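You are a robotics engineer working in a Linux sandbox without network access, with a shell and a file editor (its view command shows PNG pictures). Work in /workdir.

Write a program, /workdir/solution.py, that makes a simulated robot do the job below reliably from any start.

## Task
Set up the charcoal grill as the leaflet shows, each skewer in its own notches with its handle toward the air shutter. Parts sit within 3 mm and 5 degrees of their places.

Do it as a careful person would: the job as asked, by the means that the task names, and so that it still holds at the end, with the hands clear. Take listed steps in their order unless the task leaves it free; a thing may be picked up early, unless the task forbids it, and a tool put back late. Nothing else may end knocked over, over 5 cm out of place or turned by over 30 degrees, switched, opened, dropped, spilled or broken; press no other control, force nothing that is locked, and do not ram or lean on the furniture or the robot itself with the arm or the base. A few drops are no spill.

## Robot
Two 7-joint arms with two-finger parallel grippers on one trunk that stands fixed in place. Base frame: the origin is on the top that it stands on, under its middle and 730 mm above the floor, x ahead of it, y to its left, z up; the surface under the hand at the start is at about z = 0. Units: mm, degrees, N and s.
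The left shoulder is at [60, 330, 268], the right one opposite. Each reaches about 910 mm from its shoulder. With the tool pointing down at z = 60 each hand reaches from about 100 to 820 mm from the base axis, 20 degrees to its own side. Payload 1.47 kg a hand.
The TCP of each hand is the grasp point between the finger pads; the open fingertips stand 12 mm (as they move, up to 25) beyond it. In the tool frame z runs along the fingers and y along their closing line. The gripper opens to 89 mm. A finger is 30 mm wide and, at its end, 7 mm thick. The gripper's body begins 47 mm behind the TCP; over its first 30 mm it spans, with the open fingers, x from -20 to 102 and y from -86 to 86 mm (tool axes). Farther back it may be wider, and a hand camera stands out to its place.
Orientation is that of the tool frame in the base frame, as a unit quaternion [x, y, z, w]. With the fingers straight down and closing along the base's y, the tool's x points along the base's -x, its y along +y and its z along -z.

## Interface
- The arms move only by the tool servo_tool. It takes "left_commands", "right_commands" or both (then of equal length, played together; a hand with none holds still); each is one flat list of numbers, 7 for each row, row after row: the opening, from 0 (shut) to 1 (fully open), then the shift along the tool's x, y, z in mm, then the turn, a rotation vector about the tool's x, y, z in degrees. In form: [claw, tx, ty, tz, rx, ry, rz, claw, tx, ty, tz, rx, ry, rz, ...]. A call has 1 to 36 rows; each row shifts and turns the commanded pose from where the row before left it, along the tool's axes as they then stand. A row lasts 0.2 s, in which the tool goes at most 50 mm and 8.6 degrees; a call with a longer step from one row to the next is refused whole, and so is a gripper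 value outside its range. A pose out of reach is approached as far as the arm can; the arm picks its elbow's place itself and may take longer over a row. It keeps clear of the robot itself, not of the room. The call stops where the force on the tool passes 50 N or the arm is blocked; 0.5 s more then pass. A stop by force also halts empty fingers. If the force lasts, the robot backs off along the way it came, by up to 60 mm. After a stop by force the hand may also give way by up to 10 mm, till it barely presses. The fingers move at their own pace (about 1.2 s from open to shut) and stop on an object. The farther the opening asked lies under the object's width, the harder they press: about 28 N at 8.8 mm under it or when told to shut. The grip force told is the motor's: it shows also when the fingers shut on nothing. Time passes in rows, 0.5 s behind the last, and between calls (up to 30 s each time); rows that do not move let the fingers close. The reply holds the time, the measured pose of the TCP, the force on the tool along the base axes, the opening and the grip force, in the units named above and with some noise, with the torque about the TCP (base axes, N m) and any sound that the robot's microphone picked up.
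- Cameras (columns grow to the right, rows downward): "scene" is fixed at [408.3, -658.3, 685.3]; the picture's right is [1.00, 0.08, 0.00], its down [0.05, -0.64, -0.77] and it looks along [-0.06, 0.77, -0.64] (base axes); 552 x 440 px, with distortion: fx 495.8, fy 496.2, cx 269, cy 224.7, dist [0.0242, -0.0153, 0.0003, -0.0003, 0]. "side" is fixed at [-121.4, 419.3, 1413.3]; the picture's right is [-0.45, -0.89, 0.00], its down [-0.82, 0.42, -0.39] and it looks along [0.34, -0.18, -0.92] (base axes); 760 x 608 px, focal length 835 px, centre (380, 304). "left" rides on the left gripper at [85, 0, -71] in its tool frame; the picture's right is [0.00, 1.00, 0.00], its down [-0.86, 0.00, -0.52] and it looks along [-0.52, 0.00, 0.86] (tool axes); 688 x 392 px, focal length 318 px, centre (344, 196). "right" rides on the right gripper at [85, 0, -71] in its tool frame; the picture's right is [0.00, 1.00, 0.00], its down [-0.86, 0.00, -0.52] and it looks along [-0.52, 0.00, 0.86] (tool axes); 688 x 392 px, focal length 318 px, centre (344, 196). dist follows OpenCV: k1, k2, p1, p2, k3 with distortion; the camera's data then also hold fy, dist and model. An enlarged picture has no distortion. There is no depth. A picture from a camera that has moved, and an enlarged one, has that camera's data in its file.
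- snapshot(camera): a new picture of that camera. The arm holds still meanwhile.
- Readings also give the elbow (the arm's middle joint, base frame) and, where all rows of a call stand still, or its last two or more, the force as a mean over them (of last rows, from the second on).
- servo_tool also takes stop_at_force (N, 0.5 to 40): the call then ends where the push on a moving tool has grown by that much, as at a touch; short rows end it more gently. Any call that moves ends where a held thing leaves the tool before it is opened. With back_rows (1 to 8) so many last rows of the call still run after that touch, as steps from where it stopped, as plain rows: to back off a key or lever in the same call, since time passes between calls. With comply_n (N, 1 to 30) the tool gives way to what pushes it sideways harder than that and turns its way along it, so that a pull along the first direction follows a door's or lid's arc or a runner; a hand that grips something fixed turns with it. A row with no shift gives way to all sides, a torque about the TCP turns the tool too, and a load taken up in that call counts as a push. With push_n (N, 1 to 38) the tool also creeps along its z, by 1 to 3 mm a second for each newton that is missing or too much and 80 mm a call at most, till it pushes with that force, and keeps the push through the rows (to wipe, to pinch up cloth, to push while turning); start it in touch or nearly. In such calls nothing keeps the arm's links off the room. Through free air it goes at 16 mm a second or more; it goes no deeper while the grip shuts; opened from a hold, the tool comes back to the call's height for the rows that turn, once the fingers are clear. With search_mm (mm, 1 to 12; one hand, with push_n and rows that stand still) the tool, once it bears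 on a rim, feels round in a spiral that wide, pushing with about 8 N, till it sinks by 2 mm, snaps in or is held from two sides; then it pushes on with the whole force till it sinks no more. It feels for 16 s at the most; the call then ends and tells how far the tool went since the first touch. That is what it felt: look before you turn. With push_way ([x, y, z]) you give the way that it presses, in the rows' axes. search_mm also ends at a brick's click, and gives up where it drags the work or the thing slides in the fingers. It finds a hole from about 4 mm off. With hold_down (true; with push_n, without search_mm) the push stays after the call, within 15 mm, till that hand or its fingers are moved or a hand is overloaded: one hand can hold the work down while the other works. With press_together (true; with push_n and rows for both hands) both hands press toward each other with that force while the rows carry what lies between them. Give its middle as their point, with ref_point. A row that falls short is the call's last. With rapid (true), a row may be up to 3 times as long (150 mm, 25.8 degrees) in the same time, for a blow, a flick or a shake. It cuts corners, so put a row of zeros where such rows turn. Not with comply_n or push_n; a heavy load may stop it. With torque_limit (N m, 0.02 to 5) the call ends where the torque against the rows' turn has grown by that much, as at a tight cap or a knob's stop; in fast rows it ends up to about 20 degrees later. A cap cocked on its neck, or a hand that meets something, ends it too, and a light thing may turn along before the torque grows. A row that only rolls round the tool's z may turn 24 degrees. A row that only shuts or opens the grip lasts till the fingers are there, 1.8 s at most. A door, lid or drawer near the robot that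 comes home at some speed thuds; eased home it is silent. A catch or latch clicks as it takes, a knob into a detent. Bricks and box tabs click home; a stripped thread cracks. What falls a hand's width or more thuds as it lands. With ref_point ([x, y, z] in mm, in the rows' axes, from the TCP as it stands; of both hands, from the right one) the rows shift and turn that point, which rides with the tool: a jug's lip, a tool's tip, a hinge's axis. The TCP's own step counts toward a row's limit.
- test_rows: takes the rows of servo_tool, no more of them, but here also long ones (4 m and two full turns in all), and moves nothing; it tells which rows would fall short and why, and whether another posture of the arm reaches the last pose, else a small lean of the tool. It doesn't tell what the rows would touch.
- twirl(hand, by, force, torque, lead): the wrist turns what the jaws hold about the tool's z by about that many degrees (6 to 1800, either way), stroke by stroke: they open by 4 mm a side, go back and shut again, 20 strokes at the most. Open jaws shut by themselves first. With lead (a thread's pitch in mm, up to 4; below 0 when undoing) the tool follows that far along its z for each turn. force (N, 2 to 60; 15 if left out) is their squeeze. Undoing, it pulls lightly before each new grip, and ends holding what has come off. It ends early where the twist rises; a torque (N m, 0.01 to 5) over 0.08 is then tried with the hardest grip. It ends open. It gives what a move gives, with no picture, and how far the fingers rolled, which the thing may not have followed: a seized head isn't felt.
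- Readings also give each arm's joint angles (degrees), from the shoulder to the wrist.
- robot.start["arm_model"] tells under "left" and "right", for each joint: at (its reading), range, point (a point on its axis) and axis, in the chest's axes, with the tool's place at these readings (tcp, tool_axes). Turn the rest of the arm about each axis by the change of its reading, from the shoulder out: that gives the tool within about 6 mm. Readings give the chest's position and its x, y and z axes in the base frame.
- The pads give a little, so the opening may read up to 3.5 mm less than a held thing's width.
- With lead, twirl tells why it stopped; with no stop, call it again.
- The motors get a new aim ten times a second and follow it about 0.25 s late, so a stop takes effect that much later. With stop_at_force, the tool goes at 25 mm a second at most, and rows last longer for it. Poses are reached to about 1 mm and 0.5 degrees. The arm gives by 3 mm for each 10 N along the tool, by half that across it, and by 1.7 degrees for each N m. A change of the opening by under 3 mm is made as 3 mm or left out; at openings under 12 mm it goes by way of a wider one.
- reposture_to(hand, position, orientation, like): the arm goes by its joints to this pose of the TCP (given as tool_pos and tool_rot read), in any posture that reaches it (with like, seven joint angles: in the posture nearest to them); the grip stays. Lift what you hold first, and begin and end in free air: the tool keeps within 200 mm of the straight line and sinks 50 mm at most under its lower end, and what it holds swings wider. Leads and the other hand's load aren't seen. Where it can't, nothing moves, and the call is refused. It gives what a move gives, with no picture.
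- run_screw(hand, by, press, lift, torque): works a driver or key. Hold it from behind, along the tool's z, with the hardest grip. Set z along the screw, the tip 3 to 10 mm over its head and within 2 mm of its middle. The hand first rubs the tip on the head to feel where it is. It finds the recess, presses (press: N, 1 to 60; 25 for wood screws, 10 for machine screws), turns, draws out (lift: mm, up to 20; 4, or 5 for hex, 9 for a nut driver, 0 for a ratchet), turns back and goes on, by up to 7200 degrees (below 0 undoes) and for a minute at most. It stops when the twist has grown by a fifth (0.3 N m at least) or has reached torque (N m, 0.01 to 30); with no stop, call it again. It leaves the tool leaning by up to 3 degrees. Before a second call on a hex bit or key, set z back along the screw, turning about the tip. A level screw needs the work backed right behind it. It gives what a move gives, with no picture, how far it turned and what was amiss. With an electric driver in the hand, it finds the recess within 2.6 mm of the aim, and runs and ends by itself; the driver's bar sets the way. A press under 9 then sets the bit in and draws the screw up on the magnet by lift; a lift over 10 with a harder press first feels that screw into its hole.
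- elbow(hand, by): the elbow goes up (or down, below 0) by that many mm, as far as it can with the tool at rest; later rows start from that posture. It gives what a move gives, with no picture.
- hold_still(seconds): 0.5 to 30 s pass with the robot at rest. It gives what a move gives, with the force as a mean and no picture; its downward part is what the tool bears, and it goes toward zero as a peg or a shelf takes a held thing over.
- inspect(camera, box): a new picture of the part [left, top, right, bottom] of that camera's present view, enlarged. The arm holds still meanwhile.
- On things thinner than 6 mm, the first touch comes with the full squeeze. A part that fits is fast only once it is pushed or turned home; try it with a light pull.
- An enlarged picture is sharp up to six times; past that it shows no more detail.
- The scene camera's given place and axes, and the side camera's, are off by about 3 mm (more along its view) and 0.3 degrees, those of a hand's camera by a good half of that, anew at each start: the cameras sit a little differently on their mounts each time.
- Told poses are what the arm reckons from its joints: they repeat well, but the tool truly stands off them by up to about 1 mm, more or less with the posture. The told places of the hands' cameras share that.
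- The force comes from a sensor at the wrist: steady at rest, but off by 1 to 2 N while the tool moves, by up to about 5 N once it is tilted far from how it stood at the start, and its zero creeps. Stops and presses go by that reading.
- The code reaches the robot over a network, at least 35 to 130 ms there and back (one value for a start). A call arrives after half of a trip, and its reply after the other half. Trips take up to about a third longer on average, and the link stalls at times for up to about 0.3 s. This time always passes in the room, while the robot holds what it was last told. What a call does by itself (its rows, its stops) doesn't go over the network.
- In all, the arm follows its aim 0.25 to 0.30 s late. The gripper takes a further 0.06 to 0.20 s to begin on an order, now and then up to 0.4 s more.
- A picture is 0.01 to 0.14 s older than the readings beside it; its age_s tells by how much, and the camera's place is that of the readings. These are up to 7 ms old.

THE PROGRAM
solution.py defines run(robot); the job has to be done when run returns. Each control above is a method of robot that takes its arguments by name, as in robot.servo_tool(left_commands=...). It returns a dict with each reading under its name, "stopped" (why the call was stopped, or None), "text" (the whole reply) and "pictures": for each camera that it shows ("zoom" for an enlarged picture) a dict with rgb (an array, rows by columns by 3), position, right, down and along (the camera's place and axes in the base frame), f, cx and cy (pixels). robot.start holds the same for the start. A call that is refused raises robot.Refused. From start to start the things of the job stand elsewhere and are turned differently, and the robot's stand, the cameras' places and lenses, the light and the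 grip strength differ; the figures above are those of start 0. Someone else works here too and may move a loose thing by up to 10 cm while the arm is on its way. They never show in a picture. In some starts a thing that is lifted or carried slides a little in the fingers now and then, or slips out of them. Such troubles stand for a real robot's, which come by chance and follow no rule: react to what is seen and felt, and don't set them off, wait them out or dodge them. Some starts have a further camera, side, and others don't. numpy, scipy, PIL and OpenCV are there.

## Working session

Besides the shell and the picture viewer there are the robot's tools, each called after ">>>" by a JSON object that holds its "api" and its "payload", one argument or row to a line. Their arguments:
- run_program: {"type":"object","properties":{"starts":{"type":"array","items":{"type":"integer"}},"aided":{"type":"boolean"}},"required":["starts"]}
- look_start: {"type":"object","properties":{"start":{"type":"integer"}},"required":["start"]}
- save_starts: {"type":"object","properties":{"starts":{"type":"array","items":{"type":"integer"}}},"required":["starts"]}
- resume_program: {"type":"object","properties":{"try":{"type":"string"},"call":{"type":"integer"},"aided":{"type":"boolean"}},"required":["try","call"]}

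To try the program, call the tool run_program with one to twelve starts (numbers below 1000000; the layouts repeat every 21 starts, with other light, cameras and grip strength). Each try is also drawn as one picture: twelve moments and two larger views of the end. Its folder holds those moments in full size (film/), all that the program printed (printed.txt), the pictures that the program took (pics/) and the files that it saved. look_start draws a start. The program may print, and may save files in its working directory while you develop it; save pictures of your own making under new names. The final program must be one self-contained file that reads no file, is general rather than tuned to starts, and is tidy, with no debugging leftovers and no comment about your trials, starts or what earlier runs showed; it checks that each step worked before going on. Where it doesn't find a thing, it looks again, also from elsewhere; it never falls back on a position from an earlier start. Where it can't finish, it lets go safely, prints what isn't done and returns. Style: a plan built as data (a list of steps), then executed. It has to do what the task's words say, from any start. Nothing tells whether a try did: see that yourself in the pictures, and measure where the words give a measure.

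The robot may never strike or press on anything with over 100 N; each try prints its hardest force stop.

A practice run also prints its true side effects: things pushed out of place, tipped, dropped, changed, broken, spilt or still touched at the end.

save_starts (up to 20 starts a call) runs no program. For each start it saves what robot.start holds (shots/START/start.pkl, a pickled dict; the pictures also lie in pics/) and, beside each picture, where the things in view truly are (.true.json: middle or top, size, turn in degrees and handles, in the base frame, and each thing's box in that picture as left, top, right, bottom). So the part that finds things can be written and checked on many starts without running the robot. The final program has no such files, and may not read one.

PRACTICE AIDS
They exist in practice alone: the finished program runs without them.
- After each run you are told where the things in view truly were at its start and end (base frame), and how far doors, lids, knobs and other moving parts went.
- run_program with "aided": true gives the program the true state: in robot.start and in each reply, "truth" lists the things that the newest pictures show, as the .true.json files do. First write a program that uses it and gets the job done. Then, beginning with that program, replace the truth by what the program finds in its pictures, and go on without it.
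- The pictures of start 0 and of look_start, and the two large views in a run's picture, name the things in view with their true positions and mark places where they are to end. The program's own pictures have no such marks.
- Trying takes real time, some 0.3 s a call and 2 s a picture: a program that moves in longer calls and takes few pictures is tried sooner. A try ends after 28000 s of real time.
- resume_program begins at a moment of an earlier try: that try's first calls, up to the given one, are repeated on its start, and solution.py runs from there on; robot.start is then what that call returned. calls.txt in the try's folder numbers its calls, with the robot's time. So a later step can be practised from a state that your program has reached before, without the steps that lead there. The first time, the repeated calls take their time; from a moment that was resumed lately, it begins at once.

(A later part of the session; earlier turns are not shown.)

View /workdir/v/a.png

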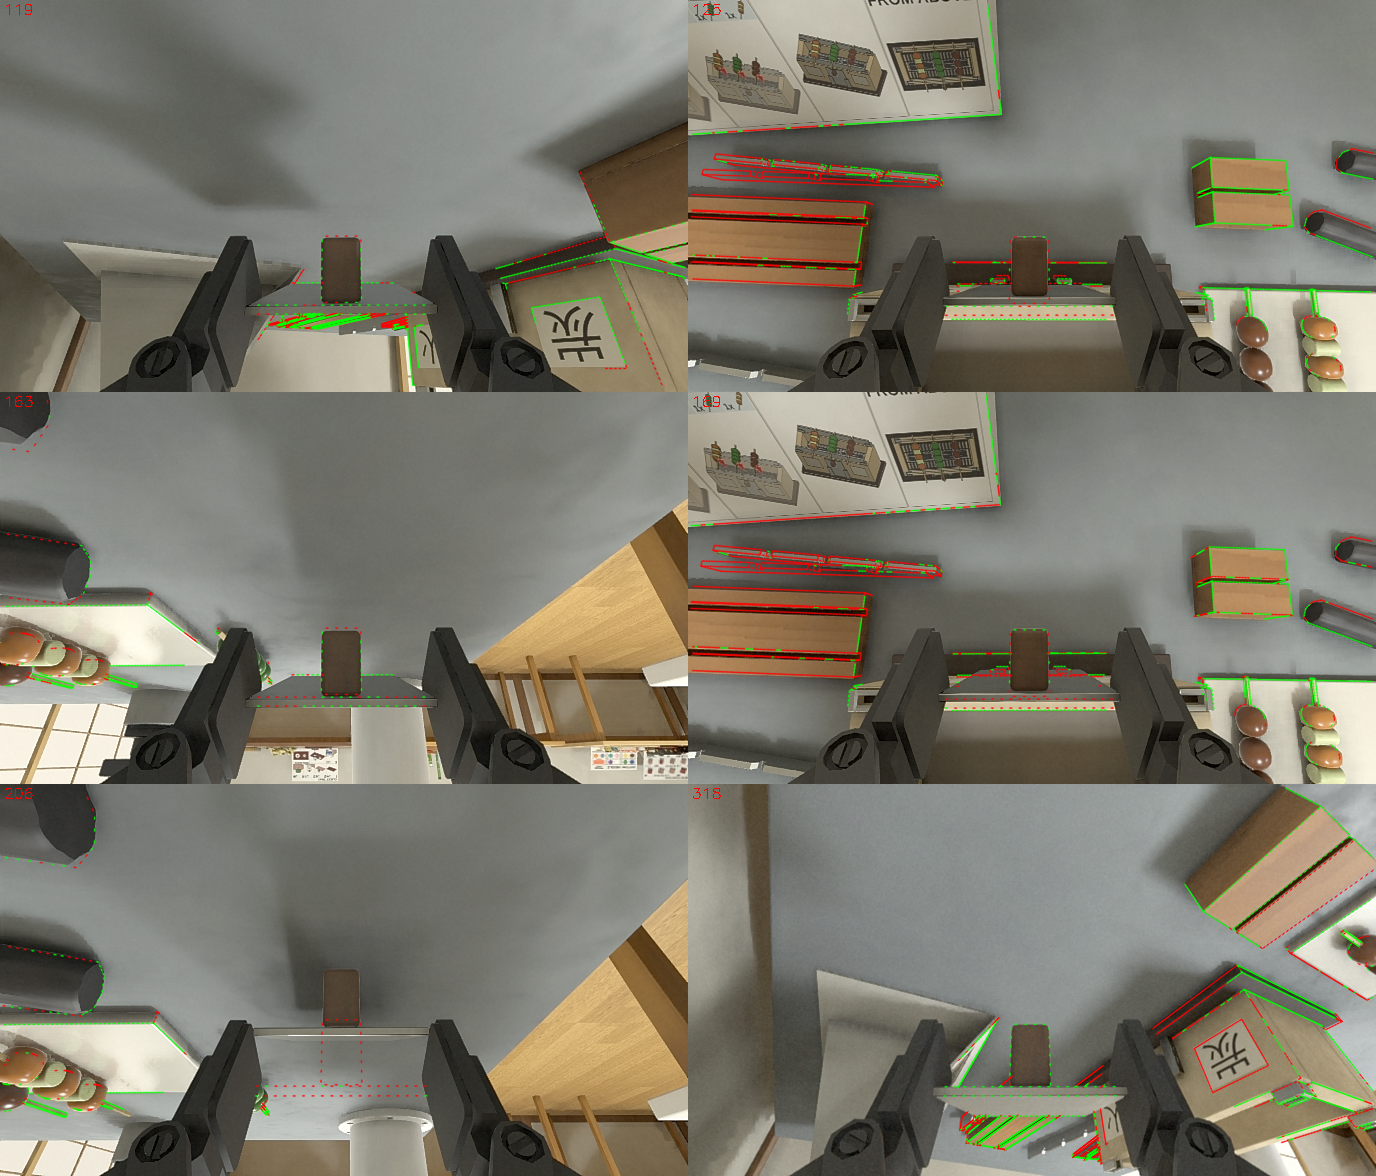

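```bash
cd /workdir; ls; wc -l src/*; cat src/a_geometry.py src/b_shapes.py src/c_arm.py
```

```text
dev
pics
runs
shots
solution.py
src
start0
v
  122 src/a_geometry.py
  108 src/b_shapes.py
  119 src/c_arm.py
  161 src/c_things.py
  180 src/d_search.py
  177 src/d_vision.py
  198 src/f_body.py
  125 src/g_scene.py
  312 src/h_job.py
 1502 total
import copy
import itertools
import math
from collections import Counter
from contextlib import suppress
from dataclasses import dataclass
from functools import cached_property, lru_cache

import cv2
import numpy as np
from numpy.linalg import inv, norm
from scipy.spatial.transform import Rotation


# ---------------------------------------------------------------- geometry (mm, degrees; poses are 4 x 4)

def unit(v):
    v = np.asarray(v, float)
    return v / np.maximum(norm(v, axis=-1, keepdims=True), 1e-9)


def pose(at=(0, 0, 0), x=0.0, y=0.0, z=0.0):
    """The pose at a point, turned about the fixed x, y and z axes in that order."""
    T = np.eye(4)
    T[:3, :3] = Rotation.from_euler('xyz', [x, y, z], degrees=True).as_matrix()
    T[:3, 3] = at
    return T


X, Y, Z = np.eye(3)
AS_IS, HALF_TURN = pose(), pose(z=180)


def frame(at, *axes):
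    """The pose at a point whose axes are nearest to the three given ones."""
    u, _, vt = np.linalg.svd(np.column_stack(axes))
    T = np.eye(4)
    T[:3, :3], T[:3, 3] = u @ vt, at
    return T


def nudge(step):
    """The pose made of a shift and a rotation vector in degrees."""
    T = np.eye(4)
    T[:3, :3], T[:3, 3] = Rotation.from_rotvec(step[3:], degrees=True).as_matrix(), step[:3]
    return T


def offset(A, B):
    """The shift and rotation vector that lead from A to B, in A's axes."""
    D = inv(A) @ B
    return np.r_[D[:3, 3], Rotation.from_matrix(D[:3, :3]).as_rotvec(degrees=True)]


def raised(T, by):
    return pose((0, 0, by)) @ T


def apply(T, points):
    return np.asarray(points, float) @ np.swapaxes(T[..., :3, :3], -1, -2) + (T[:3, 3] if T.ndim == 2 else T[:, None, :3, 3])


def heading(v):
    return math.degrees(math.atan2(v[1], v[0]))


def box(x, y, z, bevel=0.0):
    """A box from its three ranges; a single number is a range to both sides of zero."""
    ranges = np.array([(-r, r) if np.isscalar(r) else sorted(r) for r in (x, y, z)], float)
    return np.r_[ranges.mean(1), np.ptp(ranges, axis=1) / 2, bevel]


def mirrored(b, axes):
    """A box together with its mirror images along the named axes."""
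    signs = itertools.product(*[(1, -1) if a in axes else (1,) for a in 'xyz'])
    return [np.r_[b[:3] * s, b[3:]] for s in signs]


def distance_to(boxes, points):
    """Signed distance from each point to the nearest of the boxes."""
    q = np.abs(points[..., None, :] - boxes[:, :3]) - boxes[:, 3:6]
    return (norm(np.maximum(q, 0), axis=-1) + np.minimum(q.max(-1), 0)).min(-1)


def hidden_by(boxes, points, eye, grow=0.0):
    """Which of the points the boxes hide from the eye."""
    ray = (eye - points)[:, None, :]
    ray = np.where(np.abs(ray) < 1e-6, 1e-6, ray)
    middle, half = (boxes[:, :3] - points[:, None, :]) / ray, (boxes[:, 3:6] + grow) / np.abs(ray)
    return (np.maximum((middle - half).max(-1), 0) < np.minimum((middle + half).min(-1), 1)).any(-1)


def surface_points(boxes, spacing):
    points = []
    for b in boxes:
        grid = np.stack(np.meshgrid(*[np.linspace(-1, 1, int(2 * h / spacing) + 2) for h in b[3:6]]), -1).reshape(-1, 3)
        points.append(b[:3] + b[3:6] * grid[np.abs(grid).max(1) > 0.999])
    return np.vstack(points)


def clearance(obstacles, points, radii=0.0, enough=40.0):
    """For each row of points, how far they all stay from the obstacles, each a pose and its boxes."""
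    radii = np.broadcast_to(radii, points.shape[:2])
    middles = points.mean(1)
    spans = (norm(points - middles[:, None], axis=-1) + radii).max(1)
    least = np.full(len(points), enough)
    for T, boxes in obstacles:
        low, high = (boxes[:, :3] - boxes[:, 3:6]).min(0), (boxes[:, :3] + boxes[:, 3:6]).max(0)
        bounds, back = np.r_[(low + high) / 2, (high - low) / 2][None], inv(T)
        rows = np.flatnonzero(distance_to(bounds, apply(back, middles)) - spans < least)
        if len(rows):
            local = apply(back, points[rows])
            gaps = distance_to(bounds, local) - radii[rows]
            near = gaps < least[rows, None]
            gaps[near] = distance_to(boxes, local[near]) - radii[rows][near]
            least[rows] = np.minimum(least[rows], gaps.min(1))
    return least


def ball_gaps(points, radii, balls, sizes):
    """For each row of points, how far they all stay from the balls."""
    return ((norm(points[:, :, None] - balls, axis=-1) - sizes).min(2) - radii).min(1)


# ---------------------------------------------------------------- shapes

# Brightness, red over green and green over blue, as logarithms relative to the table: mean and spread.
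COLOURS = {
    'table': ((0.0, 0.0, 0.0), (0.5, 0.04, 0.04)),
    'clay': ((0.2, 0.16, 0.25), (0.7, 0.06, 0.09)),
    'umber': ((-0.9, 0.17, 0.15), (0.6, 0.09, 0.12)),
    'wood': ((-0.1, 0.39, 0.43), (0.6, 0.08, 0.1)),
    'white': ((0.6, 0.06, 0.06), (0.3, 0.05, 0.06)),
    'steel': ((0.1, 0.07, 0.09), (0.8, 0.04, 0.05)),
    'polished': ((0.35, 0.04, 0.04), (0.7, 0.05, 0.08)),
    'iron': ((-1.4, 0.02, -0.01), (0.5, 0.1, 0.1)),
    'coal': ((-0.85, 0.04, -0.01), (0.35, 0.06, 0.06)),
    'rubber': ((-1.0, 0.06, 0.07), (0.5, 0.1, 0.1)),
    'bamboo': ((0.3, 0.15, 0.28), (0.5, 0.07, 0.12)),
    'chicken': ((-0.15, 0.52, 0.74), (0.5, 0.1, 0.14)),
    'leek': ((0.35, 0.0, 0.31), (0.5, 0.06, 0.1)),
    'pepper': ((-0.45, -0.52, 0.88), (0.6, 0.16, 0.3)),
    'meat': ((-0.65, 0.54, 0.42), (0.4, 0.1, 0.12)),
}
PALETTE = np.array(list(COLOURS.values()), np.float32)
ROUND = 2.5     # an edge with a larger radius shows only as a silhouette


def likeness(colours, kind):
    """How well colours match the palette's entry, from 0 to 1."""
    return 1 / (1 + (((colours - PALETTE[kind, 0]) / PALETTE[kind, 1]) ** 2).sum(-1) / 4) ** 2


def edge(start, end, normals, radius=0.0, spacing=3.0):
    """Samples along an edge between two faces: centre of its rounding, direction, both normals, radius."""
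    length = norm(end - start)
    count = max(1, int(length / spacing)) if length > 2 else 0
    inset = radius * (normals[0] + normals[1]) / (1 + normals[0] @ normals[1])
    rows = np.tile(np.r_[start - inset, unit(end - start), normals[0], normals[1], radius], (count, 1))
    rows[:, :3] += (np.arange(count)[:, None] + 0.5) / max(count, 1) * (end - start)
    return rows


def prism(corners, y, radius=0.0):
    """The edges of a polygon in the x-z plane (corners anticlockwise) drawn out over the range y."""
    corners = np.array([(x, 0, z) for x, z in corners], float)
    ends = np.array([(0, y[0], 0), (0, y[1], 0)], float)
    sides = unit(np.roll(corners, -1, 0) - corners)
    normals = np.cross((0, 1, 0), sides)
    rows = []
    for i, corner in enumerate(corners):
        if normals[i - 1] @ sides[i] < 0:
            rows.append(edge(corner + ends[0], corner + ends[1], (normals[i - 1], normals[i]), radius))
        for end, way in zip(ends, (-1, 1)):
            rows.append(edge(corner + end, corners[(i + 1) % len(corners)] + end, (normals[i], np.array([0, way, 0])), radius))
    return np.vstack(rows)


def box_edges(b):
    """The edges of a box; a well-rounded one is given by its outline from above."""
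    (x0, y0, z0), (x1, y1, z1) = b[:3] - b[3:6], b[:3] + b[3:6]
    if b[6] < ROUND:
        return prism([(x0, z0), (x1, z0), (x1, z1), (x0, z1)], (y0, y1), b[6])
    turns, up = np.radians(np.arange(7.5, 360, 15)), np.array([0, 0, 1])
    out = np.c_[np.cos(turns), np.sin(turns), 0 * turns]
    return np.c_[b[:3] + np.sign(out) * (b[3:6] - b[6]), np.cross(up, out), unit(0.2 * out + up), unit(0.2 * out - up),
                 np.full(len(out), b[6])]


class Shape:
    """A rigid thing made of pieces: a colour, its boxes and, where those are too coarse, its true edges."""

    def __init__(self, *pieces, bulk=()):
        kinds = [list(COLOURS).index(piece[0]) for piece in pieces]
        self.boxes = np.array([b for piece in pieces for b in piece[1]] + list(bulk))
        self.cores = self.boxes - 0.43 * self.boxes[:, 6:] * [0, 0, 0, 1, 1, 1, 0]
        self.points = surface_points(self.cores, 12)
        owners = np.repeat(kinds, [len(piece[1]) for piece in pieces])
        inner = self.cores[:len(owners)] - [0, 0, 0, 1.2, 1.2, 1.2, 0]
        faces = surface_points(inner, 2 + np.ptp(self.points, axis=0).max() / 50)
        self.faces = np.random.default_rng(0).permutation(faces)[:300]
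        self.face_colours = owners[np.argmin([distance_to(b[None], self.faces) for b in inner], 0)]
        edges = [np.vstack(given or [self.without_seams(box_edges(b)) for b in solid]) for _, solid, *given in pieces]
        self.edges, self.colours = np.vstack(edges), np.repeat(kinds, [len(e) for e in edges])
        low, size = self.edges[:, :3].min(0), np.ptp(self.edges[:, :3], axis=0) + 1e-6
        flat = ((self.edges[:, :3] - low) / size - 0.5)[:, np.argsort(size)[1:]]
        self.sectors = np.rint(np.arctan2(*flat.T) / np.pi * 4).astype(int) % 8

    def without_seams(self, edges):
        """Leaves out the edges that lie inside the thing or where two of its boxes join flush."""
        centres, _, n1, n2, radius = np.split(edges, [3, 6, 9, 12], 1)
        a, b, c = (distance_to(self.boxes, centres + (radius + 0.6) * way) < 0 for way in (n1 - n2, n2 - n1, n1 + n2))
        return edges[(radius[:, 0] > ROUND) | ~((a ^ b) & ~c | a & b)]

    def facing(self, eye):
        """Which of the face samples the eye sees."""
        return ~hidden_by(self.cores, self.faces + 2.5 * unit(eye - self.faces), eye)

    def outline(self, eye):
        """Each edge sample as the eye sees it: its point, the way out of the body, and whether it shows."""
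        centres, along, n1, n2, radius = np.split(self.edges, [3, 6, 9, 12], 1)
        sight = eye - centres
        f1, f2 = (sight * n1).sum(1) > 0, (sight * n2).sum(1) > 0
        side = unit(np.cross(along, sight))
        side *= np.sign((side * (n1 + n2)).sum(1, keepdims=True))
        out = np.where((f1 ^ f2)[:, None], side, unit(n1 + n2))
        points = centres + radius * out
        shows = (f1 ^ f2) | f1 & (radius[:, 0] < ROUND)
        shows[shows] = ~hidden_by(self.cores, points[shows] + 0.1 * out[shows], eye)
        return points, side, shows


# ---------------------------------------------------------------- the robot's body

DOWN = pose(y=180)
CAMERA = frame([85, 0, -71], [0, 1, 0], [-.856, 0, -.517], [-.517, 0, .856])
FULL_OPENING = 88.8
FOLDED = ((-30, 130), (-50, 140), (-10, 110), (-40, 110))       # shoulder and elbow angles that hold the hand high
EFFORT = np.array([1, 1.5, 1, 1.5, 0.7, 0.7, 0.4])              # how much a degree of each joint counts
TABLE = (np.eye(4), np.array([box(2000, 2000, (-200, 0))]))
TRUNK = (np.eye(4), np.array([box((-120, 55), 55, (0, 125)), box((-300, 30), 30, (0, 1200))]))


def fingertip(opening):
    """How far the fingertips stand beyond the TCP; they swing on 55 mm links."""
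    return math.sqrt(55 ** 2 - (opening / 2 - 8.9) ** 2) - 30


def finger_boxes(opening):
    half, tip = opening / 2, fingertip(opening)
    return np.array(mirrored(box(15.5, (half, half + 7), (tip - 41, tip)), 'y')
                    + mirrored(box(12, (half, half + 14), (tip - 41, tip - 11)), 'y')
                    + mirrored(box(14, (max(half - 8, 3), half + 24), (-47, tip - 41)), 'y'))


def finger_shape():
    """The edges of the open fingers, in tool axes."""
    rows = []
    for side in (Y, -Y):
        for start, end, normals in (((15.5, 51.8, 2), (15.5, 51.8, 8), (X, side)), ((15.5, 46.8, 9.45), (15.5, 49.9, 9.45), (X, Z)),
                                    ((-11, 44.4, 9.85), (11, 44.4, 9.85), (-side, Z)), ((7, 59.1, -19), (7, 59.1, -3), (X, side)),
                                    ((-14.15, 44.4, -22), (-14.15, 44.4, 6), (-side, -X))):
            rows.append(edge(start * (X + side + Z), end * (X + side + Z), normals, spacing=0.8))
    return Shape(('rubber', [box(2, 2, 2)], *rows))


@lru_cache(None)
def hand_points(opening):
    """Points over the gripper, in tool axes, with the room that each one needs."""
    elbow = 52 + 0.4 * opening
    body = mirrored(box(7, (40, elbow), (-80, -36 - 0.28 * opening)), 'y') + [
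        box(27, 53, (-100, -46)), box(38, 53, (-150, -100)), box((-58, -30), 24, (-123, -84))]
    camera = apply(CAMERA, surface_points([box(15, 15, (-29, 0))], 15))
    fingers, rest = surface_points(finger_boxes(opening), 11), np.vstack([surface_points(body, 24), camera])
    return np.vstack([fingers, rest]), np.r_[np.zeros(len(fingers)), np.full(len(rest), 5.0)]


class Arm:
    """Kinematics of one arm, for many postures at once."""

    def __init__(self, model, chest):
        self.reading = np.array(model['at'])
        self.low, self.high = np.array(model['range']).T
        self.points, self.axes = np.array(model['point']) + chest, unit(model['axis'])
        self.tool = frame(np.array(model['tcp']) + chest, *model['tool_axes'])
        self.shoulder, self.sense = self.points[0], np.sign(self.axes[0, 2])
        self.column = (pose(self.shoulder * [1, 1, 0]), np.array([box(64, 48, (0, 330)), box(48, 64, (0, 330))]))

    def forward(self, joints):
        """The tool's poses, and a point and the direction of every joint's axis."""
        turns = np.radians(np.atleast_2d(joints) - self.reading)[..., None, None]
        T = np.tile(np.eye(4), (len(turns), 1, 1))
        points, axes = [], []
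        for i, (point, axis) in enumerate(zip(self.points, self.axes)):
            K, R = np.cross(np.eye(3), axis), T[:, :3, :3].copy()
            points.append(R @ point + T[:, :3, 3])
            axes.append(R @ axis)
            T[:, :3, :3] = R @ (np.eye(3) + np.sin(turns[:, i]) * K + (1 - np.cos(turns[:, i])) * (K @ K))
            T[:, :3, 3] = points[-1] - T[:, :3, :3] @ point
        return T @ self.tool, np.stack(points, 1), np.stack(axes, 1)

    def solve(self, goals, near=None):
        """Joint angles for the goals, with the elbow up, and the strain of each posture (inf: out of reach)."""
        goals = np.reshape(goals, (-1, 4, 4))
        if near is None:
            wrist = goals[:, :3, 3] - 247 * goals[:, :3, 2] - self.shoulder
            q = np.tile([0., -20, 0, 120, 0, 80, 0], (len(goals), 1))
            q[:, 0] = self.sense * np.degrees(np.arctan2(wrist[:, 1], wrist[:, 0]))
            D = np.swapaxes(self.forward(q)[0][:, :3, :3], 1, 2) @ goals[:, :3, :3]
            q[:, 6] = self.sense * np.degrees(np.arctan2(D[:, 1, 0] - D[:, 0, 1], D[:, 0, 0] + D[:, 1, 1]))
        else:
            q = np.array(np.broadcast_to(near, (len(goals), 7)))
        for i in range(30):
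            T, points, axes = self.forward(q)
            turn = Rotation.from_matrix(goals[:, :3, :3] @ np.swapaxes(T[:, :3, :3], 1, 2)).as_rotvec()
            error = np.hstack([goals[:, :3, 3] - T[:, :3, 3], 250 * turn])[..., None]
            Jt = np.radians(np.concatenate([np.cross(axes, T[:, None, :3, 3] - points), 250 * axes], 2))
            J = np.swapaxes(Jt, 1, 2)
            inverse = Jt @ inv(J @ Jt + 0.03 * np.eye(6))
            wish = (-q * [0, 0, 0.6, 0, 0, 0, 0] + 2 * (np.clip(q, self.low + 8, self.high - 8) - q) * [1, 1, 1, 1, 1, 1, 0])
            wish = wish[..., None] * (i < 25)
            step = (inverse @ (error - J @ wish) + wish)[..., 0]
            q += step / np.maximum(1, np.abs(step).max(1, keepdims=True) / 25)
            q[:, :6] = np.clip(q[:, :6], self.low[:6], self.high[:6])
        if near is None:
            q[:, 6] = (q[:, 6] + 180) % 360 - 180
        spare = np.minimum(q - self.low, self.high - q)
        strain = ((np.maximum([30, 20, 30, 12, 30, 30, 35] - spare, 0) / [20, 12, 20, 8, 20, 20, 20]) ** 2).sum(1)
        strain += (np.maximum(50 - q[:, 3], 0) / 15) ** 2 + (np.maximum(25 - q[:, 5], 0) / 20) ** 2
        strain += (q[:, 2] / 60) ** 2 + (q[:, 4] / 90) ** 2
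        reached = (norm(error[..., 0], axis=1) < 0.5) & (spare.min(1) > 1.5) & (spare[:, 6] > 10) & (q[:, 3] > 30)
        return q, np.where(reached, strain, np.inf)

    def link_spheres(self, joints):
        """The tool's poses, and balls that cover the arm from the upper arm to the gripper."""
        T, points, axes = self.forward(joints)
        shoulder, elbow, wrist = points[:, 1], points[:, 3], points[:, 5]
        forearm = axes[:, 4] * np.sign(((wrist - elbow) * axes[:, 4]).sum(1, keepdims=True))
        balls = [((shoulder + elbow) / 2, 100), (elbow, 110)]
        balls += [(wrist - back * forearm, radius) for back, radius in ((0, 75), (70, 80), (140, 85), (210, 75), (280, 80))]
        balls += [(T[:, :3, 3] - back * T[:, :3, 2], 52) for back in (170, 215, 260)]
        return T, np.stack([b[0] for b in balls], 1), np.array([b[1] for b in balls], float)


def view(eye, target, toward):
    """The tool's pose that looks from eye at target, with the fingers on the side of the heading toward."""
    along = unit(np.subtract(target, eye))
    right = unit(np.cross(pose(z=toward)[:3, 0], along))
    return frame(eye, right, np.cross(along, right), along) @ inv(CAMERA)
```

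```bash
cd /workdir; cat src/c_things.py
```

```text
# ---------------------------------------------------------------- the things of the job

def front_panel(x0, x1, z0, z1):
    """The edges of a label or an opening on the grill's front wall."""
    corners = np.array([(x0, -67.8, z0), (x1, -67.8, z0), (x1, -67.8, z1), (x0, -67.8, z1)])
    return np.vstack([edge(corners[i - 1], corners[i], (-Y, out)) for i, out in enumerate((-X, -Z, X, Z))])


def grill_shape():
    walls = mirrored(box(135, (49.4, 67.5), (14, 112.2), 1.5), 'y') + mirrored(box((116.8, 135), 52, (14, 112.2), 1.5), 'x')
    ledges = mirrored(box((102.7, 119), 52, (35, 66), 1.5), 'x')
    brackets = [b for x, y in (((108, 126), (51, 55.1)), ((108, 126), (62, 66.1)), ((126, 131.5), (51, 66.1)))
                for b in mirrored(box(x, y, (112.2, 122.6), 1), 'xy')]
    guides = mirrored(box((23.8, 37.1), (-76.2, -72.5), (14, 62), 1), 'x') + mirrored(box((32.8, 37.1), (-72.5, -67.5), (14, 62), 1), 'x')
    return Shape(('clay', walls + ledges + [box(119, 52, (14, 35))]), ('umber', [box(150, (-90, 82), (3, 14), 1.5)]),
                 ('steel', brackets + guides), ('iron', [], front_panel(-21, 21, 37.8, 59.2)),
                 ('white', [], front_panel(58, 118, 41.3, 92.3), front_panel(-118, -58, 41.3, 92.3)))


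def grate_shape():
    slits = [edge(np.array([x + 2.6 * side, y0, 6]), np.array([x + 2.6 * side, y1, 6]), (Z, -side * X), spacing=15)
             for x in np.linspace(-106.8, 106.8, 20) for side in (1, -1) for y0, y1 in ((-40, -22), (-10, 10), (22, 40))
             if abs(x) > 10]
    return Shape(('iron', [box(114.8, 47.4, (0, 6), 0.8), box(7, 8, (6, 32), 1)] + mirrored(box(109, (16, 20), (6, 11), 0.8), 'y')),
                 ('iron', [], *slits))


def rail_shape():
    notch = ((6.4, 24), (2.6, 20), (2.6, 16), (-2.6, 16), (-2.6, 20), (-6.4, 24))
    corners = [(-125, 0), (125, 0), (125, 24), *((at + x, z) for at in (65, 0, -65) for x, z in notch), (-125, 24)]
    teeth = mirrored(box((5, 60), 3, (16, 24), 0.4), 'x') + mirrored(box((70, 125), 3, (16, 24), 0.4), 'x')
    return Shape(('steel', teeth + [box(125, 3, (0, 16), 0.4)], prism(corners, (-3, 3), 0.4)))


def charcoal_shape():
    turns = np.radians(np.arange(22.5, 360, 45))
    return Shape(('coal', [box(13, 42, 13, 9)], prism(14.07 * np.c_[np.cos(turns), np.sin(turns)], (-42.2, 42.2), 3)),
                 bulk=[box(8, 40.5, 8)])


def skewer_shape(food, middles, radius, half_length, *between):
    pieces = [box(radius, (y - half_length, y + half_length), radius, min(radius, half_length) - 0.3) for y in middles]
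    return Shape((food, pieces), ('bamboo', [box(1.7, (-100, 72), 1.7, 0.6)]), *between, bulk=[box(6, 40, 6)])


def leaflet_shape():
    """The leaflet's board; only its lower part is looked for."""
    foot, rise = 210 * X, 180 * Y
    edges = edge(-foot, foot, (Z, -Y)), edge(foot, foot + rise, (Z, X)), edge(-foot, rise - foot, (Z, -X))
    return Shape(('white', [box(210, (0, 180), (-3, 0))], *edges), bulk=[box(209.5, (30, 300), (-58, -0.5))])


def slotted_shape(length, height, floor, lands):
    width = lands[-1][1]
    return Shape(('wood', [box(length, y, (floor, height), 0.8) for y in lands] + [box(length, width, (0, floor), 0.8)]),
                 bulk=[box(length - 1, width - 1, (-30, 1))])


@dataclass(eq=False)
class Grasp:
    tool: np.ndarray                # the tool's pose in the thing's frame
    width: float                    # of the thing between the fingers
    cost: float
    shut: float = 0.0               # the opening that is asked to hold it

    @property
    def opening(self):
        return self.width + 11


def grasps(tips, closings, width, cost=0.0, rolls=(0,), shut=0.0):
    """Grasps from above with the fingertips at a point, tilted about the closing line without reaching deeper."""
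    return [Grasp(frame(tips + 14 * math.sin(math.radians(abs(tilt))) * Z, np.cross(Z, closing), closing, -Z)
                  @ pose(x=roll, y=tilt) @ pose(-fingertip(width) * Z), width, cost + (tilt / 25) ** 2, shut)
            for closing in closings for roll in rolls for tilt in (0, 15, -15, 30, -30)]


@dataclass(eq=False)
class Kind:
    shape: Shape
    rests: tuple = (AS_IS,)         # how it may lie on a flat surface
    twins: tuple = (AS_IS,)         # poses in which it looks and works the same
    wobble: tuple = (0.1, 0.1)      # likely tilt about x and y of that surface, degrees
    levels: tuple = ()              # heights at which other things may lie on it
    grasps: tuple = ()
    squeezed: Shape = None          # its shape between the fingers, if it is soft

    @property
    def tall(self):
        return np.ptp(self.shape.points, axis=0).min() > 45

    @property
    def radius(self):
        return norm(self.shape.points, axis=1).max()


@dataclass(eq=False)
class Thing:
    name: str
    kind: Kind
    pose: np.ndarray                # where it was last seen
    seated: bool = False            # it has been put into the grill

    @property
    def middle(self):
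        return apply(self.pose, self.kind.shape.faces.mean(0))


def solids(things):
    """The things as obstacles and screens."""
    return [(thing.pose, thing.kind.shape.cores) for thing in things]


def skewer_kind(shape, holds, squeezed=None):
    return Kind(shape, tuple(pose((0, 0, 13), x=tilt) for tilt in (0, 10, -10)), wobble=(3, 0.01), grasps=holds, squeezed=squeezed)


def stick_grasps():
    """A firm skewer is held by its bare stick: best by the handle, with the camera over the food."""
    holds = grasps((0, -82, -6), [X], 3.4) + grasps((0, -92, -6), [X], 3.4, 2)
    for y in (-85, -66, 64):
        holds += grasps((0, y, -6), [X, -X], 3.4, ASIDE) + grasps((0, y, -4), [X, -X], 3.4, ASIDE + 2, (25, -25))
    return holds


def soft_grasps():
    """Soft meat is crushed wherever the skewer is pinched hard, so two balls are held with about 4 N."""
    return [g for y in (-15, 15) for z, cost, rolls in ((-7, 0, [0]), (-6, ASIDE, [12, -12]), (-3, ASIDE + 2, [22, -22]))
            for g in grasps((0, y, z), [X, -X], 25, cost, rolls, 20)]


def shutter_kind():
    """The shutter is held by its side edges: best from behind and so high up that its foot can enter the guides."""
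    rest = pose((0, 44, 1.4), x=72.8)
    holds = [Grasp(frame(corner, -Y, -X, -Z) @ pose(y=lean) @ pose((15.5, 0, -fingertip(64))), 64, ((lean - 50) / 12) ** 2)
             for lean, corner in ((42, (0, -3, 68)), (50, (0, -5.5, 66)), (58, (0, -9, 65)))]
    for y, z, cost, rolls in ((-36, 10, 0, [0]), (-15, 5, 0, [0]), (5, 3.5, 0, [0]), (22, 3, 2, [0]), (-25, 11, 3, [10, -10])):
        holds += [Grasp(inv(rest) @ g.tool, 64, g.cost) for g in grasps((0, y, z), [X, -X], 64, ASIDE + cost, rolls)]
    return Kind(Shape(('polished', [box(32, 1.5, (0, 92), 0.4)]), ('meat', [box(7, (-24.5, -1.5), (74, 88), 1.5)])),
                (rest,), wobble=(1, 1), grasps=holds)


ASIDE = 20      # the cost of a grasp that serves only to lay a thing out in the open
BOTH_WAYS = (AS_IS, HALF_TURN)
GRILL = Kind(grill_shape())
LEAFLET = Kind(leaflet_shape(), (pose((0, 0, 5), x=60),))
HOLDER = Kind(slotted_shape(125, 17, 8, ((-45, -27.6), (-20.4, 20.4), (27.6, 45))), twins=BOTH_WAYS, levels=(8.5,))
STAND = Kind(slotted_shape(40, 40, 10, ((-35, -2.3), (2.3, 35))), twins=BOTH_WAYS)
PLATE = Kind(Shape(('white', [box(105, 70, (0, 9), 2)]), bulk=[box(102, 67, (-30, 1))]), twins=BOTH_WAYS, levels=(8.5,))
SHUTTER = shutter_kind()
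GRATE = Kind(grate_shape(), twins=BOTH_WAYS, wobble=(0.5, 0.3),
             grasps=grasps((0, 0, 13), [X, -X], 14) + grasps((0, 0, 15), [Y, -Y], 16, cost=0.5))
CHARCOAL = Kind(charcoal_shape(), (pose((0, 0, 13)),), BOTH_WAYS, (1, 0.01), grasps=grasps((0, 0, -5), [X, -X], 26))
RAIL = Kind(rail_shape(), twins=BOTH_WAYS, wobble=(0.5, 0.2),
            grasps=[g for x in (0, 30, -30) for g in grasps((x, 0, 12), [Y, -Y], 6, cost=abs(x) / 20)])
LEEK = ('leek', mirrored(box(11, (10.5, 24.5), 7, 6.5), 'y'), np.zeros((0, 13)))
CHICKEN = skewer_kind(skewer_shape('chicken', (-35.2, 0, 35.2), 13.1, 10.6, LEEK), stick_grasps())
PEPPER = skewer_kind(skewer_shape('pepper', (-33.8, -11.3, 11.3, 33.8), 13, 11.5), stick_grasps())
MEATBALL = skewer_kind(skewer_shape('meat', (-30.2, 0, 30.2), 12.5, 14.2), soft_grasps(), skewer_shape('meat', (-30.2, 0, 30.2), 10.8, 14.2))
```

```bash
cd /workdir; cat src/h_job.py
```

```text
# ---------------------------------------------------------------- the job

@dataclass(eq=False)
class Step:
    name: str
    kind: Kind
    place: np.ndarray       # in the grill's frame
    entry: float            # how high above its place the part first comes near the grill
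    drop: float = 0.0       # how far it slides down its guides by itself
    snug: bool = False      # it goes into a slot, which may have to be felt for
    aside: float = 0.0      # how far in front of its place it comes down, to pass the top of the wall


SCENE = [('grill', GRILL, None), ('leaflet', LEAFLET, None), ('rail holder', HOLDER, None), ('shutter stand', STAND, None),
         ('plate', PLATE, None), ('grate', GRATE, None), ('pepper skewer', PEPPER, PLATE), ('chicken skewer', CHICKEN, PLATE),
         ('meatball skewer', MEATBALL, PLATE), ('rail', RAIL, HOLDER), ('rail', RAIL, HOLDER),
         ('charcoal stick', CHARCOAL, PLATE), ('charcoal stick', CHARCOAL, PLATE), ('air shutter', SHUTTER, PLATE)]

PLAN = [
    Step('air shutter into its guides', SHUTTER, pose((0, -70, 14)), entry=48, drop=29, snug=True, aside=7),
    Step('grate onto the ledges', GRATE, pose((0, 0, 66)), entry=46.2, snug=True),
    Step('first charcoal stick onto the grate', CHARCOAL, pose((-61.2, 0, 85), z=90), entry=6),
    Step('second charcoal stick onto the grate', CHARCOAL, pose((61.2, 0, 85), z=90), entry=6),
    Step('back rail into its brackets', RAIL, pose((0, 58.5, 112.2)), entry=10.4, snug=True),
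    Step('front rail into its brackets', RAIL, pose((0, -58.5, 112.2)), entry=10.4, snug=True),
    Step('chicken skewer into the left notches', CHICKEN, pose((-65, 0, 130)), entry=8),
    Step('pepper skewer into the middle notches', PEPPER, pose((0, 0, 130)), entry=8),
    Step('meatball skewer into the right notches', MEATBALL, pose((65, 0, 130)), entry=8),
]
CARRY = 160         # the height at which a part's lowest point travels
TRIES = 8           # for each step
GUARD = 8           # N; a way down through free air ends at this push


def lift(kind, T):
    """How far a thing is raised from a pose before it travels."""
    return max(CARRY - apply(T, kind.shape.points)[:, 2].min(), 90)


class Job:
    def __init__(self, robot):
        self.body = Body(robot)
        self.eyes = Eyes(self.body)
        self.things = self.body.things
        self.parts = {}                 # the part that each step has put into the grill
        self.setbacks = Counter()       # of the hands and the grasps, in the present step

    @property
    def grill(self):
        return self.things[0]

    def places(self, step):
        """The poses in which a step's part may be let go."""
        return [raised(self.grill.pose @ step.place @ twin, step.drop) for twin in step.kind.twins]

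    # -- choosing

    def costs(self, hand, thing, poses, grasps):
        """How awkward each grasp is (inf: impossible) on the thing in each of the poses, and on the way up from them."""
        body, other = self.body, self.body.other(hand)
        tools = np.array([T @ grasp.tool for T in poses for grasp in grasps])
        opening = hand.opening if hand.load else max(grasp.opening for grasp in grasps)
        joints, costs = hand.arm.solve(tools)
        for share in (0, 0.5, 1):
            rows = np.flatnonzero(costs < np.inf)
            if len(rows) == 0:
                break
            joints[rows], strains = hand.arm.solve(raised(tools[rows], share * lift(thing.kind, poses[0])), joints[rows])
            gaps = body.gaps(hand, joints[rows], opening, body.parking(other), [thing]).T
            tight = np.where((gaps > [0.5, 0, 12]).all(1), ((np.maximum([6, 0, 70] - gaps, 0) / [3, 1, 15]) ** 2).sum(1), np.inf)
            costs[rows] = np.maximum(costs[rows], strains + tight)
        habits = [grasp.cost / 2 + self.setbacks[hand] + self.setbacks[grasp] for grasp in grasps]
        return costs.reshape(len(poses), len(grasps)) + habits

    def choose(self, thing, step):
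        """The hand and the grasp for a thing, and a spot to lay it on first if it cannot go straight to its place."""
        hands, grasps = self.body.hands, thing.kind.grasps
        picks = np.array([self.costs(hand, thing, [thing.pose], grasps)[0] for hand in hands])
        puts = np.array([self.costs(hand, thing, self.places(step), grasps).min(0) for hand in hands])
        totals = picks + puts
        h, g = np.unravel_index(totals.argmin(), totals.shape)
        note('choose', thing.name, hands[h].name, g, 0, 'cost', totals.min().round(1), 'pick', picks.min(1).round(1), 'put', puts.min(1).round(1))  #D
        direct = hands[h], grasps[g], None
        if totals.min() < min(picks.min() + puts.min() + 5, ASIDE):
            return direct
        if picks.min() + puts.min() == np.inf:
            raise Trouble(f'no hand can get at the {thing.name} or at its place')
        useful = np.unique(np.r_[np.argsort(picks.min(0))[:3], np.argsort(puts.min(0))[:3]])
        for spots in np.array_split(self.free_spots(thing), 4):
            there = np.array([self.costs(hand, thing, spots, [grasps[i] for i in useful]) for hand in hands])
            bring, fetch = there + picks[:, None, useful], (there + puts[:, None, useful]).min((0, 2))
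            both = bring + fetch[:, None]
            if both.min() < 2 * (picks.min() + puts.min()) + 8:
                h, s, g = np.unravel_index(both.argmin(), both.shape)
                note('stage', hands[h].name, useful[g], spots[s][:3, 3], both.min())  #D
                return hands[h], grasps[useful[g]], spots[s]
        if totals.min() == np.inf:
            raise Trouble(f'there is no way to bring the {thing.name} to its place')
        return direct

    def free_spots(self, thing):
        """Poses in which the thing could be laid on the table, those with the most room about them first."""
        eyes = self.eyes
        grid = [(x, y, 0) for x in range(180, 620, 40) for y in np.arange(eyes.low[1] + 130, eyes.high[1] - 130, 40)]
        spots = np.array([pose(at, z=yaw) @ thing.kind.rests[0] for at in grid for yaw in range(0, 360, 30)])
        obstacles = solids(eyes.others(thing)) + [TRUNK] + [hand.arm.column for hand in self.body.hands]
        room = clearance(obstacles, apply(spots, thing.kind.shape.faces[:60]), enough=70.0)
        merit = room - np.abs(spots[:, 1, 3]) / 8 - np.abs(spots[:, 0, 3] - 400) / 8 + np.random.default_rng(0).uniform(0, 30, len(room))
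        return spots[room > 20][np.argsort(-merit[room > 20])][:240]

    def easiest(self, hand, poses):
        """Which of the poses the hand can best bring its load to, as it holds it now."""
        held = Grasp(inv(hand.grip), hand.grasp.width, 0)
        costs = self.costs(hand, hand.load, poses, [held])[:, 0] + [norm(offset(hand.load.pose, T)[3:]) / 180 for T in poses]
        if costs.min() == np.inf:
            raise Trouble(f'the {hand.name} hand cannot bring the {hand.load.name} there')
        return poses[costs.argmin()]

    # -- handling

    def hover(self, hand, tool, height):
        """Travels to a height above a pose of the tool, in the posture that leads straight down to it."""
        above = raised(tool, height)
        self.body.park(self.body.other(hand))
        self.body.travel(hand, above, hand.arm.solve(above, hand.arm.solve(tool)[0])[0][0])

    def pick(self, hand, thing, grasp):
        body, eyes, height = self.body, self.eyes, lift(thing.kind, thing.pose)
        self.hover(hand, thing.pose @ grasp.tool, height)
        planned = thing.pose
        eyes.review([eyes.picture(hand)])
        note('from above', offset(planned, thing.pose))  #D
        if norm(offset(planned, thing.pose)[:3]) > 6 or self.costs(hand, thing, [thing.pose], [grasp])[0, 0] == np.inf:
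            raise Trouble(f'the {thing.name} or something beside it has been moved')
        body.set_fingers(hand, grasp.opening)
        body.move(hand, raised(thing.pose @ grasp.tool, 45), 5, stop_at_force=GUARD)
        T, sureness, _ = eyes.check(thing, [eyes.picture(hand)], 1.5)
        note('before grasp', offset(thing.pose, T), sureness)  #D
        if sureness < FAINT or norm(T[:3, 3] - thing.pose[:3, 3]) > 6:
            raise Trouble(f'the {thing.name} has been moved')
        thing.pose = T
        body.adjust(hand, raised(T @ grasp.tool, 40))
        if body.follow(hand, [T @ grasp.tool], 4, stop_at_force=5) and hand.tool[2, 3] > (T @ grasp.tool)[2, 3] + 3:
            raise Trouble(f'the fingers met something beside the {thing.name}')
        note('at grasp', offset(T @ grasp.tool, hand.tool))  #D
        body.set_fingers(hand, grasp.shut)
        body.call('hold_still', seconds=0.8)
        note('width', hand.opening, hand.squeeze, hand.force)  #D
        if not hand.grips(grasp):
            raise Trouble(f'the fingers missed the {thing.name}')
        hand.load, hand.grasp, hand.grip = thing, grasp, inv(grasp.tool)
        body.move(hand, raised(hand.tool, 45), 8)
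        self.see_load(hand, eyes.picture(hand))
        self.rise(hand)

    def see_load(self, hand, picture):
        """Measures how the thing sits in the fingers; they let it shift only in the plane of their pads."""
        thing = hand.load
        pads = hand.tool @ pose((fingertip(hand.grasp.width) - 8) * Z)
        shape, others = thing.kind.squeezed or thing.kind.shape, self.eyes.others(thing)
        fits = [measure(shape, thing.pose, [picture], (doubt, 0.3, doubt, 0.3, 1.5 * doubt, 0.3), others, pads) for doubt in (1.5, 5)]
        T, sureness, _ = fits[int(fits[1][1] > 1.3 * fits[0][1])]
        note('in hand', *[x for F, s, _ in fits for x in (offset(hand.grasp.tool, inv(F) @ hand.tool), s)], hand.force)  #D
        if sureness < FAINT / 2:
            raise Trouble(f'the {thing.name} has shifted in the fingers')
        thing.pose, hand.grip = T, inv(hand.tool) @ T

    def lower(self, hand, goal, entry, snug=False):
        """Lowers the load gently from just above the entry to the goal. Tells whether it got there."""
        tool = goal @ inv(hand.grip)
        self.body.move(hand, raised(tool, entry + 3), 5, stop_at_force=GUARD)
        self.body.adjust(hand, raised(tool, entry + 3))
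        note('entry', offset(raised(goal, entry + 3), hand.load.pose), hand.force, hand.moment)  #D
        for feeling in (False, False, True, True) if snug else (False, False):
            if feeling:
                self.body.feel_down(hand)
            else:
                self.body.follow(hand, [raised(tool, -1.5)], 1.2, stop_at_force=4)
            note('felt' if feeling else 'lowered', offset(goal, hand.load.pose), hand.force, hand.moment)  #D
            if hand.load.pose[2, 3] < goal[2, 3] + 2.5:
                return True
        return False

    def rise(self, hand):
        """Lifts the load straight up to where it can travel."""
        self.body.move(hand, raised(hand.tool, max(CARRY - apply(hand.load.pose, hand.load.kind.shape.points)[:, 2].min(), 0)), 10)

    def withdraw(self, hand):
        """Lets go and takes the hand straight up into free air."""
        hand.load = None
        self.body.set_fingers(hand, min(max(hand.opening + 12, hand.asked), FULL_OPENING))
        self.body.follow(hand, [raised(hand.tool, max(CARRY + 25 - hand.tool[2, 3], 45))], 10)
        self.body.set_fingers(hand, FULL_OPENING)

    def over_grill(self, hand, step):
        """Brings the load over its place, measuring the grill and the grip. Returns the place, or None if the grill is gone."""
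        place, pictures = inv(self.grill.pose) @ self.easiest(hand, self.places(step)), []

        def tool():
            return self.grill.pose @ pose(-step.aside * Y) @ place @ inv(hand.grip)

        self.hover(hand, tool(), lift(step.kind, place))
        for height in (None, step.entry - step.drop + 8):
            if height:
                self.body.move(hand, raised(tool(), height), 5, stop_at_force=GUARD)
            pictures.append(self.eyes.picture(hand))
            self.see_load(hand, pictures[-1])
            T, sureness, _ = self.eyes.check(self.grill, pictures, 1.5)
            note('grill', offset(self.grill.pose, T), sureness)  #D
            if sureness < FAINT:
                return None
            self.eyes.shift(self.grill, T)
        return self.grill.pose @ place

    def insert(self, hand, step):
        thing = hand.load
        for _ in range(3):
            goal = self.over_grill(hand, step)
            if goal is not None and self.lower(hand, goal, step.entry - step.drop, step.snug):
                thing.pose, thing.seated, self.parts[step] = raised(goal, -step.drop), True, thing
                return self.withdraw(hand)
            self.rise(hand)
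            if goal is None:
                self.eyes.locate(self.grill)
        raise Trouble(f'the {thing.name} does not go in')

    def lay_down(self, hand, spot):
        self.hover(hand, spot @ inv(hand.grip), lift(hand.load.kind, spot))
        self.eyes.review([self.eyes.picture(hand)])
        if clearance(solids(self.eyes.others(hand.load)), apply(spot, hand.load.kind.shape.points)[None])[0] < 8:
            raise Trouble(f'the spot for the {hand.load.name} is no longer free')
        self.lower(hand, spot, 15)
        self.withdraw(hand)

    def clear_hands(self):
        """Lays what the hands hold on a free spot, or as a last resort right below, and takes them up into free air."""
        for hand in self.body.hands:
            for skip in range(4):
                with suppress(Trouble):
                    if hand.load:
                        self.rise(hand)
                        self.lay_down(hand, self.easiest(hand, self.free_spots(hand.load)[skip::4]))
            with suppress(Trouble):
                if hand.load:
                    self.body.follow(hand, [raised(hand.tool, -hand.tool[2, 3])], 4, stop_at_force=5)
            if hand.asked < FULL_OPENING:
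                self.withdraw(hand)

    # -- carrying out the plan

    def verify(self, step):
        """Looks at the part of a step; it and any earlier part that is seen out of its place count as not done."""
        eyes, thing = self.eyes, self.parts[step]
        pictures = eyes.look(eyes.nearest_hand(thing.middle), thing.middle, 280)
        T, sureness, _ = eyes.check(self.grill, pictures)
        if sureness > SURE:
            eyes.shift(self.grill, T)
        else:
            eyes.locate(self.grill)
            pictures = eyes.look(eyes.nearest_hand(thing.middle), thing.middle, 280)
        for earlier, part in list(self.parts.items()):
            T, sureness, share = measure(part.kind.shape, part.pose, pictures, (2, 2, 2, 1, 1, 1), eyes.others(part))
            error = offset(part.pose, T)
            note('PLACED' if part is thing else '  still', earlier.name, error, sureness, share)  #D
            astray = norm(error[:3]) > 2.4 or norm(error[3:]) > 4
            if part is thing and (astray or sureness < FAINT):
                part.pose, part.seated = T, False
                del self.parts[earlier]

    def attempt(self, step):
        """One try at a step: its part is put in its place, or else laid out so that the next try can do that."""
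        loose = [thing for thing in self.things if thing.kind is step.kind and not thing.seated]
        thing = min(loose, key=lambda thing: norm(thing.middle - self.grill.middle))
        self.eyes.locate(thing)
        hand, grasp, spot = self.choose(thing, step)
        try:
            self.pick(hand, thing, grasp)
            if spot is not None:
                return self.lay_down(hand, spot)
            self.insert(hand, step)
        except Trouble:
            self.setbacks.update([hand, grasp])
            raise
        self.verify(step)

    def carry_out(self, plan):
        tries = Counter()
        while (step := next((step for step in plan if step not in self.parts), None)) and tries[step] < TRIES:
            if not tries[step]:
                self.setbacks.clear()
            tries[step] += 1
            try:
                self.attempt(step)
            except Trouble as trouble:
                print(f'{step.name}: {trouble}')
                note('TROUBLE', trouble)  #D
                self.clear_hands()


def run(robot):
    job = Job(robot)
    try:
        job.eyes.survey(SCENE)
        job.eyes.locate(job.grill)
        job.carry_out(PLAN)
    except Trouble as trouble:
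        print(trouble)
    job.clear_hands()
    missing = [step.name for step in PLAN if step not in job.parts]
    print('Not done: ' + '; '.join(missing) if missing else 'The grill is set up.')
```

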